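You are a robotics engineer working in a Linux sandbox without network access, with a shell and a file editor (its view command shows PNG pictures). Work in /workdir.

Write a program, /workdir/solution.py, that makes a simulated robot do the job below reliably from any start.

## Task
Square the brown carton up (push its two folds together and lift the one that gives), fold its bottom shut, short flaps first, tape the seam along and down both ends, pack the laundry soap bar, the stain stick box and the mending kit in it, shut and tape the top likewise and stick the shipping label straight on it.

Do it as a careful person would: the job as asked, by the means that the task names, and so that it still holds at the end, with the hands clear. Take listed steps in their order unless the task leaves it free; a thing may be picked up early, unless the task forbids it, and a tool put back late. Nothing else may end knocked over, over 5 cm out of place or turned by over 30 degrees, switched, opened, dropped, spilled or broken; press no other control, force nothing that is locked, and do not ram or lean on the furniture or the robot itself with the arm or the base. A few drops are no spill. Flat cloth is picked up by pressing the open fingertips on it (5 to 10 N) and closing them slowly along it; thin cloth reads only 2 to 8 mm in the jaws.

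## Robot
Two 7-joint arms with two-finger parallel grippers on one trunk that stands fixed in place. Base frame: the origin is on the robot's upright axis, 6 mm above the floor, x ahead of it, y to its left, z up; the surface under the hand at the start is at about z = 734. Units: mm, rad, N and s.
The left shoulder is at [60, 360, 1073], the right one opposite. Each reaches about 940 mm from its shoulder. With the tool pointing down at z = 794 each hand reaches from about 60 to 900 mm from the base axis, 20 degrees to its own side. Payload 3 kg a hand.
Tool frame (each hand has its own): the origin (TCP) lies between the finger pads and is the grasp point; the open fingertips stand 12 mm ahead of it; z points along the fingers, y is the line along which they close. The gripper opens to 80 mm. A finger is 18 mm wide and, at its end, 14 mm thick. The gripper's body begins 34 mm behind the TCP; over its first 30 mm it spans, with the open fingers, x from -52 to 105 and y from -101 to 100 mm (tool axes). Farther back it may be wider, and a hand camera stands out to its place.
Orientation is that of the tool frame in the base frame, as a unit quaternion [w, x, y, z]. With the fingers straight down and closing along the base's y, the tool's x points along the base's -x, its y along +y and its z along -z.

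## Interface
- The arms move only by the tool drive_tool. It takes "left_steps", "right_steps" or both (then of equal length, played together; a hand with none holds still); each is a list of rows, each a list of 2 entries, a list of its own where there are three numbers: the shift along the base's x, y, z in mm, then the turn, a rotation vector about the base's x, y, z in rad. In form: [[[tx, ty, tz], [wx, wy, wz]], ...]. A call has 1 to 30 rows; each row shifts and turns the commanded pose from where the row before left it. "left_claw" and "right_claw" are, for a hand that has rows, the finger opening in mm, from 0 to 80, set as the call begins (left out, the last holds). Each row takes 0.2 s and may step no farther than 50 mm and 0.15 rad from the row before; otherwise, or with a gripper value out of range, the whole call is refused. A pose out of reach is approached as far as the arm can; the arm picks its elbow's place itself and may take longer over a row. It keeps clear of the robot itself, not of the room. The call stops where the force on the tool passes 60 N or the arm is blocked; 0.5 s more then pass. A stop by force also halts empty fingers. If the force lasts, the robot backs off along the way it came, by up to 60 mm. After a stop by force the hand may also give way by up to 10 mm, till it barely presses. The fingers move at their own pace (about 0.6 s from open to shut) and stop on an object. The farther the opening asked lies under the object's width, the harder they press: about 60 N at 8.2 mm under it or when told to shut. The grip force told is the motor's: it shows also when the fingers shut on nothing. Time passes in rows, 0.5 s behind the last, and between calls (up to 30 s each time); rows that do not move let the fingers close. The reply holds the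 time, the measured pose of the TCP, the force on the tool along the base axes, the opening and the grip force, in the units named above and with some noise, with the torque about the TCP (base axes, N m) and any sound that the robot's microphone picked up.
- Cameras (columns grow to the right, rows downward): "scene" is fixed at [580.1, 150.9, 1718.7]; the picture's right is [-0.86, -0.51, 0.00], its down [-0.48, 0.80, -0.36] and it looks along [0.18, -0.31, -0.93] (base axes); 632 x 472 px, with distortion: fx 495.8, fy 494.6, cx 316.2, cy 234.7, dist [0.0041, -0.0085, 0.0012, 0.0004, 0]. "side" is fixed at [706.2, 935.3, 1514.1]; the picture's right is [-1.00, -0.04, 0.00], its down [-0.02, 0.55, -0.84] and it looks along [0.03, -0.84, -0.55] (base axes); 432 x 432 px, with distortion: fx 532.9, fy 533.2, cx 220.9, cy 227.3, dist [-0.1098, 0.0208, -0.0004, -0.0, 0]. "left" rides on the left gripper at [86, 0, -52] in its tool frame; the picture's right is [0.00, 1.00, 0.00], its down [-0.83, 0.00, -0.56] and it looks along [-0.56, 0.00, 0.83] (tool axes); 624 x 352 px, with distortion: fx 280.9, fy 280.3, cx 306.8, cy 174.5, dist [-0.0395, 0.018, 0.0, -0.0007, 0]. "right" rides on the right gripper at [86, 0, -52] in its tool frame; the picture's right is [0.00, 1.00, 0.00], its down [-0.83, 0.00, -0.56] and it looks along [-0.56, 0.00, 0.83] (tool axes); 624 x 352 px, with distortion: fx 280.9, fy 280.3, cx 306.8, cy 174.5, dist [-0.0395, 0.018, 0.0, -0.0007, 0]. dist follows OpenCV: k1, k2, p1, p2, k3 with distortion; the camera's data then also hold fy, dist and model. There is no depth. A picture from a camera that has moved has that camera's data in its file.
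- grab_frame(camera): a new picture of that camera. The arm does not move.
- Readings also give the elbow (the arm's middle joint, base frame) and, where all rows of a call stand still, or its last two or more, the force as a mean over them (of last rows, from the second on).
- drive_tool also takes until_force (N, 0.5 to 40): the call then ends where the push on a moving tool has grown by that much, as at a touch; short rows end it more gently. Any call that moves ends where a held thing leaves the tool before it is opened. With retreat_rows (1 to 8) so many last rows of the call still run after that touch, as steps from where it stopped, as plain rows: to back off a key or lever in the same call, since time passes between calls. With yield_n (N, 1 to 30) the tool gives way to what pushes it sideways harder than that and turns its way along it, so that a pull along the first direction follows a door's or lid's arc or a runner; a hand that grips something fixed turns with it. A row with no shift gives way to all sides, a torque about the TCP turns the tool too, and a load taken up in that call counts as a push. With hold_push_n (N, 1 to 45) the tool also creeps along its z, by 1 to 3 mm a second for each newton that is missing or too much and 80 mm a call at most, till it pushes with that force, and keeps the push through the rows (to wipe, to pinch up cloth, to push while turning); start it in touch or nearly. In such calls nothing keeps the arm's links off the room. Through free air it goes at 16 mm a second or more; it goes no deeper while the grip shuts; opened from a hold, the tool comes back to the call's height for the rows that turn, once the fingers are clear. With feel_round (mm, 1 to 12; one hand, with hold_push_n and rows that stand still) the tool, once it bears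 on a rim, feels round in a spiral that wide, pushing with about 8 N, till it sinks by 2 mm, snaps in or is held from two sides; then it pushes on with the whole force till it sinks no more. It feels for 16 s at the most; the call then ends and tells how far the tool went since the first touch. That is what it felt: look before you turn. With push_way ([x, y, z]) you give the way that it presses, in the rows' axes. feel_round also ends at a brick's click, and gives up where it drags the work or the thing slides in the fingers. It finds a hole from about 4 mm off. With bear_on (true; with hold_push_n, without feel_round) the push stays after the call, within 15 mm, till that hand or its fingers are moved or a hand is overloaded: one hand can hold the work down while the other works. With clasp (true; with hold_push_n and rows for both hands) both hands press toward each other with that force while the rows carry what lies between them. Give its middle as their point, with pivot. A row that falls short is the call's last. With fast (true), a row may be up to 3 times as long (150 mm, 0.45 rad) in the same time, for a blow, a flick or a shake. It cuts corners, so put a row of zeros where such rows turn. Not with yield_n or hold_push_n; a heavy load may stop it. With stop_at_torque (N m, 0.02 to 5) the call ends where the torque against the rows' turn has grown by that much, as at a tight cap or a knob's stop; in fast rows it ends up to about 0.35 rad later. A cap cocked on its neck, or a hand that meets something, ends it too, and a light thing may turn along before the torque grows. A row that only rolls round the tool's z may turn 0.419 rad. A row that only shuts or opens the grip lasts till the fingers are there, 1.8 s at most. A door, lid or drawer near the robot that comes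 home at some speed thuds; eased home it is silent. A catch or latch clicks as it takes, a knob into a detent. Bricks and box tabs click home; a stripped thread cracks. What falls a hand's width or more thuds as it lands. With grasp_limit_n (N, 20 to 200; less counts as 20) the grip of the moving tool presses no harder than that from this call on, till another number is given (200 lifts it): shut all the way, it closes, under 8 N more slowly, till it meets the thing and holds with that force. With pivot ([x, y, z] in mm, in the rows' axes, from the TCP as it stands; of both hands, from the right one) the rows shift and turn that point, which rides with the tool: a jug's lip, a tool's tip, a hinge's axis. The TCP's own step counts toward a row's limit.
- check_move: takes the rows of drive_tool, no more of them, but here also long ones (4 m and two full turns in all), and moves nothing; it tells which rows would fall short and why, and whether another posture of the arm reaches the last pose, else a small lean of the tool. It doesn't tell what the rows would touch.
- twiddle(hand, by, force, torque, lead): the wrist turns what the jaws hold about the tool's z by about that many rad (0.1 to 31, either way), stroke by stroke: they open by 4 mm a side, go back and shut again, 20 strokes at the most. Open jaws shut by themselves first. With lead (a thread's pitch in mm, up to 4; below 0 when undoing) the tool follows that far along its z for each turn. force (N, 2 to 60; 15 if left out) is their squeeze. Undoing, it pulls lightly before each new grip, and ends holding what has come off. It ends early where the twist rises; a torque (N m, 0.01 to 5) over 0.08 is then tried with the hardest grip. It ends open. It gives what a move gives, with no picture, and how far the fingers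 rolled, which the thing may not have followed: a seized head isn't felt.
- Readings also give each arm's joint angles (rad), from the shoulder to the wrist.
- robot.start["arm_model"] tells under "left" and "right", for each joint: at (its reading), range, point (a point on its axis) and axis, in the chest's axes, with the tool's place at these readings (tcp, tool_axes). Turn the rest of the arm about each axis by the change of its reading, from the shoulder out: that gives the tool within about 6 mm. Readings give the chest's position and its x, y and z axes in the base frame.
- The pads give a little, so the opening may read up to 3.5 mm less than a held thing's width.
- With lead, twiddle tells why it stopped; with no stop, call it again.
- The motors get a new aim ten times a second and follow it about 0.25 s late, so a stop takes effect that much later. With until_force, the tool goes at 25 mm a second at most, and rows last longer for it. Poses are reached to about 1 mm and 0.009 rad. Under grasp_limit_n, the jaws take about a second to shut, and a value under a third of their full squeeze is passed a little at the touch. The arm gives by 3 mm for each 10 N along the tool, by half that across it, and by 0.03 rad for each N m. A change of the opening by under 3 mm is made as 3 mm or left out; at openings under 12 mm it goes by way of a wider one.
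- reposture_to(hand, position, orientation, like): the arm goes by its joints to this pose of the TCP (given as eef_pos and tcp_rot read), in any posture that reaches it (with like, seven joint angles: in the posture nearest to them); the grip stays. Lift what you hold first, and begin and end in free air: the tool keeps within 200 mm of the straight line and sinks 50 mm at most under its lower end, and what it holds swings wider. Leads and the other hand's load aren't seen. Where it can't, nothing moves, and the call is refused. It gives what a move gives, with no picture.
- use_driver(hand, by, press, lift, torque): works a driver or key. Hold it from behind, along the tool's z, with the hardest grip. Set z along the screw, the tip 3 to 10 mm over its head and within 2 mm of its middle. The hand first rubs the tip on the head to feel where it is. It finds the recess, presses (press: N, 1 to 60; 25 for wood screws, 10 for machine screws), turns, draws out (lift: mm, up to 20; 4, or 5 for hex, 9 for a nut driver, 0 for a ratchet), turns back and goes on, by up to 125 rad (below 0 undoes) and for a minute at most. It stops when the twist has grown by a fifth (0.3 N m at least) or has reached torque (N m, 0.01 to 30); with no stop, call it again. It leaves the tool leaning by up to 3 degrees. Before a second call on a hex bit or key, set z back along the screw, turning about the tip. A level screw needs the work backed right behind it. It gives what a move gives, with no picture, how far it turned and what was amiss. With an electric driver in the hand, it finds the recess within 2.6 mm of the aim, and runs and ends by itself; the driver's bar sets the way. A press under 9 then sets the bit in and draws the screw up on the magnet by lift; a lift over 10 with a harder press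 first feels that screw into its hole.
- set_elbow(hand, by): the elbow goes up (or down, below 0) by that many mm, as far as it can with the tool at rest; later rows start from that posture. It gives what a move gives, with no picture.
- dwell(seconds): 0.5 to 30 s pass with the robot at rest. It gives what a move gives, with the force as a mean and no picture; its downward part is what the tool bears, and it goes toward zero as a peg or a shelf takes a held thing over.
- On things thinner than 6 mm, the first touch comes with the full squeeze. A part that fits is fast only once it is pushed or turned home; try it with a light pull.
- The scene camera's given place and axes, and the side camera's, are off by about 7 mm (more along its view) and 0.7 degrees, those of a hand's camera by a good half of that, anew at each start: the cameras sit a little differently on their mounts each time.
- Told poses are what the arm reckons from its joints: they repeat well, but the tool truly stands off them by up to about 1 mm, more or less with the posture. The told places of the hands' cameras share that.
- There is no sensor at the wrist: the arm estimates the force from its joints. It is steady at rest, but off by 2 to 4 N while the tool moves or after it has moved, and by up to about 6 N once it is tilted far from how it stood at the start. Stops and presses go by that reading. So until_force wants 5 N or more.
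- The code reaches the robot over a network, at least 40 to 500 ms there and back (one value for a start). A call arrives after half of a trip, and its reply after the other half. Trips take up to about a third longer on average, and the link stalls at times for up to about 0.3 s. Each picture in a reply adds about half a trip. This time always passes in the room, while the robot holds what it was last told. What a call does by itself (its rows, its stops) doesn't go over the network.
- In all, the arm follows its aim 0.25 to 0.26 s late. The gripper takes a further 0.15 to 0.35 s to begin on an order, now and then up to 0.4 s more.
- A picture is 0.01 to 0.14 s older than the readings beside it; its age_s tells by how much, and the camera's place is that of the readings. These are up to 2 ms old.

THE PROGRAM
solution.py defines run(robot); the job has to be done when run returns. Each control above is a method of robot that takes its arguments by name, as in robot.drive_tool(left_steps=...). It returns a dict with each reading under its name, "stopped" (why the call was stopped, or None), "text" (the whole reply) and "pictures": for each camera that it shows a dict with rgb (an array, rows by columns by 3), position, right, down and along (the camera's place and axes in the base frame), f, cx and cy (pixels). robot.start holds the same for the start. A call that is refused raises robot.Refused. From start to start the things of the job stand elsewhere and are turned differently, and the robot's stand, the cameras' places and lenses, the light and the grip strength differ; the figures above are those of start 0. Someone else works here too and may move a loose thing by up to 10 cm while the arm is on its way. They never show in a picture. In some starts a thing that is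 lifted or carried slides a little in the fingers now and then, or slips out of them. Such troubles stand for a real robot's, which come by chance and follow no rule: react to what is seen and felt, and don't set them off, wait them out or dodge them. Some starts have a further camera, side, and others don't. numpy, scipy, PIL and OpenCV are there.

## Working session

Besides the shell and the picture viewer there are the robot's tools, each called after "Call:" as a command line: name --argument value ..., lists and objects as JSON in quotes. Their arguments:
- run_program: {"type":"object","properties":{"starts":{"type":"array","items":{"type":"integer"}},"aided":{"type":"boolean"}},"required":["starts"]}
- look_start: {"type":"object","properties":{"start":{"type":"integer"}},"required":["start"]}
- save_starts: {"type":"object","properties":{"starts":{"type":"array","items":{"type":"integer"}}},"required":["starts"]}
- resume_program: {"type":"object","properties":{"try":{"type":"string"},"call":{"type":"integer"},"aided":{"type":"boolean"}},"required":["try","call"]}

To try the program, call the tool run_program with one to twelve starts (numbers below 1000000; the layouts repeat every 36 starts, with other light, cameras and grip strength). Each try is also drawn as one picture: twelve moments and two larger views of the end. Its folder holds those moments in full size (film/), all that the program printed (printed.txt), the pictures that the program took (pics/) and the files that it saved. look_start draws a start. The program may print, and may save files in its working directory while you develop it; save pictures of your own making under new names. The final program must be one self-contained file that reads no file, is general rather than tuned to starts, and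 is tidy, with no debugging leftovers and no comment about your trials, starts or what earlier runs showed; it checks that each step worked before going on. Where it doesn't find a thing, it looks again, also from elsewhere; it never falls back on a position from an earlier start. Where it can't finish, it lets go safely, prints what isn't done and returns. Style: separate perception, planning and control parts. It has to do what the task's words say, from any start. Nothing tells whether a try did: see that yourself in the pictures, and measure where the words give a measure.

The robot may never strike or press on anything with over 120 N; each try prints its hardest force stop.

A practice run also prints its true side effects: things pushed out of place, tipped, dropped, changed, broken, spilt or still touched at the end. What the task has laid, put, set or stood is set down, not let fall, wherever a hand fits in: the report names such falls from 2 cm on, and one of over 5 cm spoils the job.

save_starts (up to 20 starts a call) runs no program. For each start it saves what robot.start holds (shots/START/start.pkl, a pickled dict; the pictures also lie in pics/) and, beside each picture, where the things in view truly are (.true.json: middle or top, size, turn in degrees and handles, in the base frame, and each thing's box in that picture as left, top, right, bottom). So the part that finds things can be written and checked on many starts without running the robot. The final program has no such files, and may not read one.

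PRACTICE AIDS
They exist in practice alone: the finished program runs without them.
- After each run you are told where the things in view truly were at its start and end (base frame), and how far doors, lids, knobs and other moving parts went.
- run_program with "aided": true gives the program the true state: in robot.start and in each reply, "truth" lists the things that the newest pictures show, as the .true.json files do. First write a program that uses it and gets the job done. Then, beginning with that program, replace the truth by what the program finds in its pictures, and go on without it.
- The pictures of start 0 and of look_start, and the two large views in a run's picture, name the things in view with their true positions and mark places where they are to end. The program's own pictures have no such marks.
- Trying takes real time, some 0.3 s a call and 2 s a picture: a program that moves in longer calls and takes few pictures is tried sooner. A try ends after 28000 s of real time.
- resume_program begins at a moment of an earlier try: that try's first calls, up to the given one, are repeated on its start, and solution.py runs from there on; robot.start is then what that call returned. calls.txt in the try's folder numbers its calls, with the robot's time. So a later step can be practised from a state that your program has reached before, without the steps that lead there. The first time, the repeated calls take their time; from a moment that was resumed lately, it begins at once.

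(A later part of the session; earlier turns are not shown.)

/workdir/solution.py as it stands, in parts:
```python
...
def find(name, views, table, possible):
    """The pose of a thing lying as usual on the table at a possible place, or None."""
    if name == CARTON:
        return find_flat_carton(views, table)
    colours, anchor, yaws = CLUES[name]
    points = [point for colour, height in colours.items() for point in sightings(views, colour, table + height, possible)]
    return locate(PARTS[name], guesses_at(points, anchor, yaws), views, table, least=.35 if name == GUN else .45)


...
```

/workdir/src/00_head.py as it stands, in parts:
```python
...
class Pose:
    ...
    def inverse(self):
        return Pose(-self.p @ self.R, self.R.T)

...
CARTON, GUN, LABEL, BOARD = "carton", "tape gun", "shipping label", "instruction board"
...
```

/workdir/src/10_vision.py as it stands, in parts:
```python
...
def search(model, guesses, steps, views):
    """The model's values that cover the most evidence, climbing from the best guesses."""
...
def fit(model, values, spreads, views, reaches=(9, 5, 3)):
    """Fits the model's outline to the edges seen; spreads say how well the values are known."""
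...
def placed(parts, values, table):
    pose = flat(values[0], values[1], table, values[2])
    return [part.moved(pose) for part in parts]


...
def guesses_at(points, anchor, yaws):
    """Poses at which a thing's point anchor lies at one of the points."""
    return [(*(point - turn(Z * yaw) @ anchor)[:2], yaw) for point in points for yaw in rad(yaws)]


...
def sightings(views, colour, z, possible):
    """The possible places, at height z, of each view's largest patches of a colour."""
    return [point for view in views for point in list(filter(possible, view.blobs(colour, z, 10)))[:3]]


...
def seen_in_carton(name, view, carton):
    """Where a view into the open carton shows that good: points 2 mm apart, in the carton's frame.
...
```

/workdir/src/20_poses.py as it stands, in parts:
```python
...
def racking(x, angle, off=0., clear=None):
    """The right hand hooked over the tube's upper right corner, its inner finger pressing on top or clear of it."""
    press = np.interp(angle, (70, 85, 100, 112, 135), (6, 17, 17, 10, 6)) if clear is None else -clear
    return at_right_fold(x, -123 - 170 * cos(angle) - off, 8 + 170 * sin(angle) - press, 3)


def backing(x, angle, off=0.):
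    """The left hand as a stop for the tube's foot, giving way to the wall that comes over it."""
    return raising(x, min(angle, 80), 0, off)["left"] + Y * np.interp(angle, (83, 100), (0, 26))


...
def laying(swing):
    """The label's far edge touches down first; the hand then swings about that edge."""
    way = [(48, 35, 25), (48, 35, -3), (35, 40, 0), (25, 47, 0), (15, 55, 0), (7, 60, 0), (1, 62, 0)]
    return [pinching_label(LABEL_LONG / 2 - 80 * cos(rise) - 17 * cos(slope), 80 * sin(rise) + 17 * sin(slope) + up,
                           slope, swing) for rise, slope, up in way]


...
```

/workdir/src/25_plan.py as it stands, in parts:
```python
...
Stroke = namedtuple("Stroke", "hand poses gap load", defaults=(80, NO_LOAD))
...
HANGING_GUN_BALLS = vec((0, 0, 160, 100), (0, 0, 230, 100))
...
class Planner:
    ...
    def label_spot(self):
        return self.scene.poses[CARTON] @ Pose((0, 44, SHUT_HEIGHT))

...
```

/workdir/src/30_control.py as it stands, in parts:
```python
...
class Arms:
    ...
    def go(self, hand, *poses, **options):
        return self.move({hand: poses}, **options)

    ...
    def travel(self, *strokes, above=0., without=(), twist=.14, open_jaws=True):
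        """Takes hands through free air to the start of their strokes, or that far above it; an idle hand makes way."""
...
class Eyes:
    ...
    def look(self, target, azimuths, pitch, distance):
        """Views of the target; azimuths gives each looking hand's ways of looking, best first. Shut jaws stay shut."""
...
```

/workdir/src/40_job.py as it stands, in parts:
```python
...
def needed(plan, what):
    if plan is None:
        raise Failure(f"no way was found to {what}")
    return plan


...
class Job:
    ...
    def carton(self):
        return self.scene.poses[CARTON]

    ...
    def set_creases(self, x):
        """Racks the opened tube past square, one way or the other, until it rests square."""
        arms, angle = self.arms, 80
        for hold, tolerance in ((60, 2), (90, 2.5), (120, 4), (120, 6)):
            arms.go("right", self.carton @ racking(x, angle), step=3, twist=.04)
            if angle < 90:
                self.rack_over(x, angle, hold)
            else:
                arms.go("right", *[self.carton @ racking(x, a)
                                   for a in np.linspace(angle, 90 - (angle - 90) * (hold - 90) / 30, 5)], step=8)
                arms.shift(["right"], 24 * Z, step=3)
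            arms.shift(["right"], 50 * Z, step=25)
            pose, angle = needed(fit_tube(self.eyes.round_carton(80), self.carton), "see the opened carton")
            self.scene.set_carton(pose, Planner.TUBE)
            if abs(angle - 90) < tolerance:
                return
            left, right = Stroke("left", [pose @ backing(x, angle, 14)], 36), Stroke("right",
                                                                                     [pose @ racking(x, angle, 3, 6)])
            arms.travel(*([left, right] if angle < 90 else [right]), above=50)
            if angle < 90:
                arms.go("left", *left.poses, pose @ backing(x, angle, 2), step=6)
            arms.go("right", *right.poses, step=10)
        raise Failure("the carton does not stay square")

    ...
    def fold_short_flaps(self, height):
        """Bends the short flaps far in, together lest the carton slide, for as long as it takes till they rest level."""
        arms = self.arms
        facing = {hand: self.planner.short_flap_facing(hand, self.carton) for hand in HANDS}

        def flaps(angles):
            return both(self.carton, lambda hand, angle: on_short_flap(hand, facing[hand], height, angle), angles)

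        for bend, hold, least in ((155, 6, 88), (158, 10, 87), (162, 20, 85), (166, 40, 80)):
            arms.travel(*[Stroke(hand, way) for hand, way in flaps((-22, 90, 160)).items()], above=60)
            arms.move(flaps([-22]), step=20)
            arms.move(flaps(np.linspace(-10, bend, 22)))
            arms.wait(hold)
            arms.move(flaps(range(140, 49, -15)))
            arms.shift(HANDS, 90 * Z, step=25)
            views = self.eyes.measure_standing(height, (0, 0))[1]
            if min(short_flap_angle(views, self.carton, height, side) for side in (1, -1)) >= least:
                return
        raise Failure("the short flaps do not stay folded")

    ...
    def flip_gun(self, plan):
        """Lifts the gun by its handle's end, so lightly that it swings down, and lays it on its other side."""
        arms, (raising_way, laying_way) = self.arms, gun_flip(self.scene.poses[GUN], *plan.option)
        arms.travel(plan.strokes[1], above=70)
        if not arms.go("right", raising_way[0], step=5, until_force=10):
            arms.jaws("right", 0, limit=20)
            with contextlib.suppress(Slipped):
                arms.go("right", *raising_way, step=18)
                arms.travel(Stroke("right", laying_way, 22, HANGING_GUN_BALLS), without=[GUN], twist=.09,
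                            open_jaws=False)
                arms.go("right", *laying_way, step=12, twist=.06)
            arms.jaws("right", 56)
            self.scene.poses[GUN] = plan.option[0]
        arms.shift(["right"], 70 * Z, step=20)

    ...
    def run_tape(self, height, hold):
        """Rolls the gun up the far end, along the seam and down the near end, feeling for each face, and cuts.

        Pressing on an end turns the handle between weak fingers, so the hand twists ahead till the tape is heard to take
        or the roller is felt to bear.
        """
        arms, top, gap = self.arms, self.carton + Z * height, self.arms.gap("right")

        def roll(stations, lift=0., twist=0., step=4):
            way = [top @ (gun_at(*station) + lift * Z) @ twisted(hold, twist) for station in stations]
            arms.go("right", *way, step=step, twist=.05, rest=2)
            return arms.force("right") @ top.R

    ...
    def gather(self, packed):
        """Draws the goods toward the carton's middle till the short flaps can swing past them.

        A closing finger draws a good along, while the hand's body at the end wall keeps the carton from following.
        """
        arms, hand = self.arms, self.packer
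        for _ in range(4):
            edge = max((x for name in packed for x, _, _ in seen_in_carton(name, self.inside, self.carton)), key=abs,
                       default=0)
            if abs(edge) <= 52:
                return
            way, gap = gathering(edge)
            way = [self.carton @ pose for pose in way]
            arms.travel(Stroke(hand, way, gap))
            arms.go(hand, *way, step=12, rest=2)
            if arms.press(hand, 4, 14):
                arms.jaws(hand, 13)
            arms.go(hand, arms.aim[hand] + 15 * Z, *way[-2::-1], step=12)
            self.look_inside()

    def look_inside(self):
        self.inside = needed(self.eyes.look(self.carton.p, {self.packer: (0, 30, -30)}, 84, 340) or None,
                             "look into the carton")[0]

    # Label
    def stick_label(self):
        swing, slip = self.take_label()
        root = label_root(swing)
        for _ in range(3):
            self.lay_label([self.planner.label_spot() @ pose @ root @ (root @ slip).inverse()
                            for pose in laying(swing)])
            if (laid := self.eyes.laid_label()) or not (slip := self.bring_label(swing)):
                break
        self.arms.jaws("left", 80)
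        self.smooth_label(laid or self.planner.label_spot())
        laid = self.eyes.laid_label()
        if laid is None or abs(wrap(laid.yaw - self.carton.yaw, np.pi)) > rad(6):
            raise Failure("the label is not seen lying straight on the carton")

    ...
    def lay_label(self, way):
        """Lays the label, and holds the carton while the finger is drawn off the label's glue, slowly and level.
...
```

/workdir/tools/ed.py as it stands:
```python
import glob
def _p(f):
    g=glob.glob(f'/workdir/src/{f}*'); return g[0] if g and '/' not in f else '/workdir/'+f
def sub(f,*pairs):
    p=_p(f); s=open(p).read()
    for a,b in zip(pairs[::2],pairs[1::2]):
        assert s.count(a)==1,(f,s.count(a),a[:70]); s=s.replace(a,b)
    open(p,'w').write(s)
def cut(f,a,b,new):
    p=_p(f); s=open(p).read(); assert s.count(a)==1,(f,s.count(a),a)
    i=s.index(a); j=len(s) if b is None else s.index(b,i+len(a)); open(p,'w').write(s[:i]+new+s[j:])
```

```bash
cd /workdir && cat > /tmp/t2.py <<'EOF'
from ed import *
sub('40_job',
'''                arms.go("right", *[self.carton @ racking(x, a)
                                   for a in np.linspace(angle, 90 - (angle - 90) * (hold - 90) / 30, 5)], step=8)
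''','''                back = np.linspace(angle, 90 - (angle - 90) * (hold - 90) / 30, 5)
                arms.go("right", *[self.carton @ racking(x, a) for a in back], step=8)
''',
'''            left, right = Stroke("left", [pose @ backing(x, angle, 14)], 36), Stroke("right",
                                                                                     [pose @ racking(x, angle, 3, 6)])
''','''            left = Stroke("left", [pose @ backing(x, angle, 14)], 36)
            right = Stroke("right", [pose @ racking(x, angle, 3, 6)])
''',
'''        """Bends the short flaps far in, together lest the carton slide, for as long as it takes till they rest level."""''',
'''        """Bends the short flaps far in, together lest the carton slide, till they rest level."""''',
'''                arms.travel(Stroke("right", laying_way, 22, HANGING_GUN_BALLS), without=[GUN], twist=.09,
                            open_jaws=False)
''','''                hanging = Stroke("right", laying_way, 22, HANGING_GUN_BALLS)
                arms.travel(hanging, without=[GUN], twist=.09, open_jaws=False)
''',
'''        Pressing on an end turns the handle between weak fingers, so the hand twists ahead till the tape is heard to take
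        or the roller is felt to bear.''','''        Pressing on an end turns the handle between weak fingers, so the hand twists ahead till the tape is heard to
        take or the roller is felt to bear.''',
'''            edge = max((x for name in packed for x, _, _ in seen_in_carton(name, self.inside, self.carton)), key=abs,
                       default=0)
''','''            seen = [x for name in packed for x, _, _ in seen_in_carton(name, self.inside, self.carton)]
            edge = max(seen, key=abs, default=0)
''',
'''        self.inside = needed(self.eyes.look(self.carton.p, {self.packer: (0, 30, -30)}, 84, 340) or None,
                             "look into the carton")[0]
''','''        views = self.eyes.look(self.carton.p, {self.packer: (0, 30, -30)}, 84, 340)
        self.inside = needed(views or None, "look into the carton")[0]
''',
'''            self.lay_label([self.planner.label_spot() @ pose @ root @ (root @ slip).inverse()
                            for pose in laying(swing)])
''','''            spot = self.planner.label_spot()
            self.lay_label([spot @ pose @ root @ (root @ slip).inverse() for pose in laying(swing)])
''')
EOF
./py /tmp/t2.py; diff bak/src_110/10_vision.py src/10_vision.py | grep -v '^<' ; grep -n -A3 'The boxes differ from the card' src/10_vision.py; grep -n '#' src/10_vision.py; grep -n '"""' src/10_vision.py | cut -c1-140
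```

```text
254c254,255
---
>         return Part("card",
>                     np.array([(x, y, z + dz) for x in (-half, half) for y, z in (left, right) for dz in (-2, 2)]))
284c285,286
---
> GUN_UNDERSIDE = [Part("blue", block((-153, -42), (-28, -8), (13, 45))),
>                  Part("roll", GUN_ROLL.corners[GUN_ROLL.corners[:, 1] > 19]),
351c353,354
---
>     points = [point
>               for colour, height in colours.items() for point in sightings(views, colour, table + height, possible)]
361c364,365
---
>             return search(lambda values: placed(coloured, values, table), guesses_at(points, middle, yaws), (8, 8, .1),
>                           views)
371c375,376
---
>                     found.append((score, coverage(placed(parts, values, table), views),
>                                   flat(*values[:2], table, values[2]) @ lie))
475c480,481
---
>     values = fit(model, np.r_[carton.p[:2], carton.yaw, table, np.zeros(6 * len(mounts))], spreads, views,
>                  (16, 9, 5, 3)).values
506c512,513
---
>     return Standing(flat(*found.values[:2], pose.p[2], found.values[2]), np.degrees(found.values[3]),
>                     np.degrees(found.values[4:6]))
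513c520,521
---
>         edge, inner = (view.project(flap(np.linspace((0, -75, radius), (0, 75, radius), 31)))
>                        for radius in (FLAP, FLAP - 10))
561:    The boxes differ from the card by their hue, pale under glare, the soap by being a sharply bright patch of its own shape.
562-    """
563-    def shaped_like_soap(points):
564-        short, long = sorted(cv2.minAreaRect(np.float32(points[:, :2]))[1])
2:# ----------------------------------------------------------------------------
3:# Perception: pictures, colours, and models fitted to outlines
4:# ----------------------------------------------------------------------------
7:# For each colour, its range of hues and its least saturation.
284:# What shows of the gun beside the plate on its underside.
301:# The ways in which a thing may lie after a fall; the gun on one of three edges, or upside down.
335:# How a thing is looked for: its colours with their heights, the point of it that shows them, and its possible turns.
26:    """A convex piece of a model. A one-sided one is flat, and shows from where its corners run anticlockwise."""
37:    """The logarithms of the table's red and blue over its green, which tell the colour cast; or None."""
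50:    """A picture of a hand camera; mount is that camera's shared error estimate."""
86:        """For each pixel, from -1 to 1, how much it looks like that stuff."""
112:        """The point at height z that shows at that pixel."""
122:        """Where the largest patches of a colour lie, if they are at height z."""
136:    """The evidence inside the parts' silhouettes, summed over the views."""
153:    """The model's values that cover the most evidence, climbing from the best guesses."""
172:    """Points along the outline: their weights on the corners, pixels, outward normals and stuffs."""
202:    """Where the stuff ends along each normal, and whether it does so within reach pixels."""
220:    """Fits the model's outline to the edges seen; spreads say how well the values are known."""
263:    """The opened carton lying on a long wall, its end walls raised to that angle."""
271:    """The standing carton up to the height of its shut top, and its raised flaps (angles inward)."""
295:    """How a thing rests on the table with that direction of its own pointing down, and its parts as they then lie."""
310:    """The pose on the table at which the parts match the views, or None."""
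325:    """Poses at which a thing's point anchor lies at one of the points."""
344:    """The possible places, at height z, of each view's largest patches of a colour."""
349:    """The pose of a thing lying as usual on the table at a possible place, or None."""
359:    """The pose of a thing that may lie on any of its faces, or None. Its own colour gives the place, all parts the face."""
382:    """The share of the views seeing each point that show the colour there."""
392:    """The middle of the line, lying about across the robot's view, that most points are on; x leads away from the robot."""
403:    """The corners of the table's top as far as it is seen, or None."""
415:    """The middle of the foot of the instruction board, x toward its back, or None."""
433:    """The thing's exact pose if it still lies about where it was, else None."""
439:    """The mean evidence inside the parts' silhouettes, from -1 to 1."""
444:    """The likeliest pose of a good between the fingers, near the expected one, and how well it is filled."""
457:    """How a held label is shifted and turned from root, where its drooping body should begin; None if unseen."""
467:    """The label's pose on the shut carton, or None."""
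473:    """Fits the cameras' mounts, in place, so that all views agree on the flat carton; gives its pose."""
487:    """The opened carton's pose and the angle of its end walls in degrees, or None."""
502:    """The standing carton's pose, how far it is out of square and its long flaps' angles; or None."""
517:    """The angle in degrees at which a folded short flap's free edge stands out against the carton's dark inside."""
531:    """The shares of the seam, and of each end that a view faces, whose tint differs from the card beside them."""
553:    """The grid's points in each solid patch of the mask, the largest patch first."""
559:    """Where a view into the open carton shows that good: points 2 mm apart, in the carton's frame.
562:    """
```

```bash
cd /workdir && cat > /tmp/t3.py <<'EOF'
from ed import *
sub('10_vision',
'''    """The pose of a thing that may lie on any of its faces, or None. Its own colour gives the place, all parts the face."""''',
'''    """The pose of a thing that may lie on any face, or None. Its own colour gives the place, all parts the face."""''',
'''    """The middle of the line, lying about across the robot's view, that most points are on; x leads away from the robot."""''',
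'''    """The middle of the line, about across the robot's view, that most points are on; x leads away from the robot."""''',
'''    The boxes differ from the card by their hue, pale under glare, the soap by being a sharply bright patch of its own shape.''',
'''    The boxes differ from the card by their hue, which pales under glare; the soap differs by being a sharply bright
    patch of its own shape.''',
'''    points = [point
              for colour, height in colours.items() for point in sightings(views, colour, table + height, possible)]''',
'''    points = [point for colour, height in colours.items()
              for point in sightings(views, colour, table + height, possible)]''',
'''            return search(lambda values: placed(coloured, values, table), guesses_at(points, middle, yaws), (8, 8, .1),
                          views)''',
'''            guesses = guesses_at(points, middle, yaws)
            return search(lambda values: placed(coloured, values, table), guesses, (8, 8, .1), views)''',
'''    values = fit(model, np.r_[carton.p[:2], carton.yaw, table, np.zeros(6 * len(mounts))], spreads, views,
                 (16, 9, 5, 3)).values''',
'''    start = np.r_[carton.p[:2], carton.yaw, table, np.zeros(6 * len(mounts))]
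    values = fit(model, start, spreads, views, (16, 9, 5, 3)).values''')
EOF
./py /tmp/t3.py; awk 'length>120 {print FILENAME, FNR, length}' src/*.py; sed -n '358,380p;472,486p' src/10_vision.py; ./build final; wc solution.py; grep -n 'open(\|truth\|pickle' solution.py; cp -r src bak/src_111; timeout 500 ./py tools/pp.py 0 7 2>&1 | tail -5
```

```text
def find_fallen(name, views, table, possible):
    """The pose of a thing that may lie on any face, or None. Its own colour gives the place, all parts the face."""
    colour, = CLUES[name][0]
    found = []
    for lie, parts in [(Pose(0 * X), PARTS[name])] + FALLEN[name]:
        def climb(points, yaws):
            guesses = guesses_at(points, middle, yaws)
            return search(lambda values: placed(coloured, values, table), guesses, (8, 8, .1), views)

        coloured, middle = [part for part in parts if part.stuff == parts[0].stuff], parts[0].corners.mean(0)
        if points := sightings(views, colour, table + middle[2], possible):
            x, y, yaw = climb(points, range(0, 360, 10))
            for end in (0, 180) if name == GUN else [0]:
                rough = climb([flat(x, y, table, yaw)(middle)], [np.degrees(yaw) + end])
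                values, support, count = fit(lambda values: placed(parts, values, table), rough, vec(8, 8, .1), views)
                score = support + .5 * filled(placed(coloured, values, table), views) + .05 * (parts is PARTS[name])
                if score > .55 and count > 14:
                    found.append((score, coverage(placed(parts, values, table), views),
                                  flat(*values[:2], table, values[2]) @ lie))
    most = max([1] + [covered for _, covered, _ in found])
    return max(found, key=lambda entry: entry[0] + entry[1] / most, default=[None])[-1]


def calibrate(views, mounts, carton, table, height_doubt):
    """Fits the cameras' mounts, in place, so that all views agree on the flat carton; gives its pose."""
    def model(values):
        for mount, error in zip(mounts, values[4:].reshape(-1, 6)):
            mount[:] = error
        return placed(PARTS[CARTON], values, values[3])

    spreads = np.r_[15, 15, .1, height_doubt, np.tile((3, 3, 4, .006, .006, .006), len(mounts))]
    start = np.r_[carton.p[:2], carton.yaw, table, np.zeros(6 * len(mounts))]
    values = fit(model, start, spreads, views, (16, 9, 5, 3)).values
    model(values)
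    return flat(values[0], values[1], values[3], values[2])


def fit_tube(views, pose):
  2711  16258 137051 solution.py
1004:    def in_the_open(self, point):
 0 dr [-60. -30.] sq (0, 130) up T 710,-118,-15 t g 15 f P R t l sDRAG mDRAG T t L 10 s l 24s
 7 dr [-20.  20.] sq (0, 160) up [.73 4] T [.06 11] 524,-307,20 t g 15 f P R t s l m T [.13 36] t L -20 s l 19s
```

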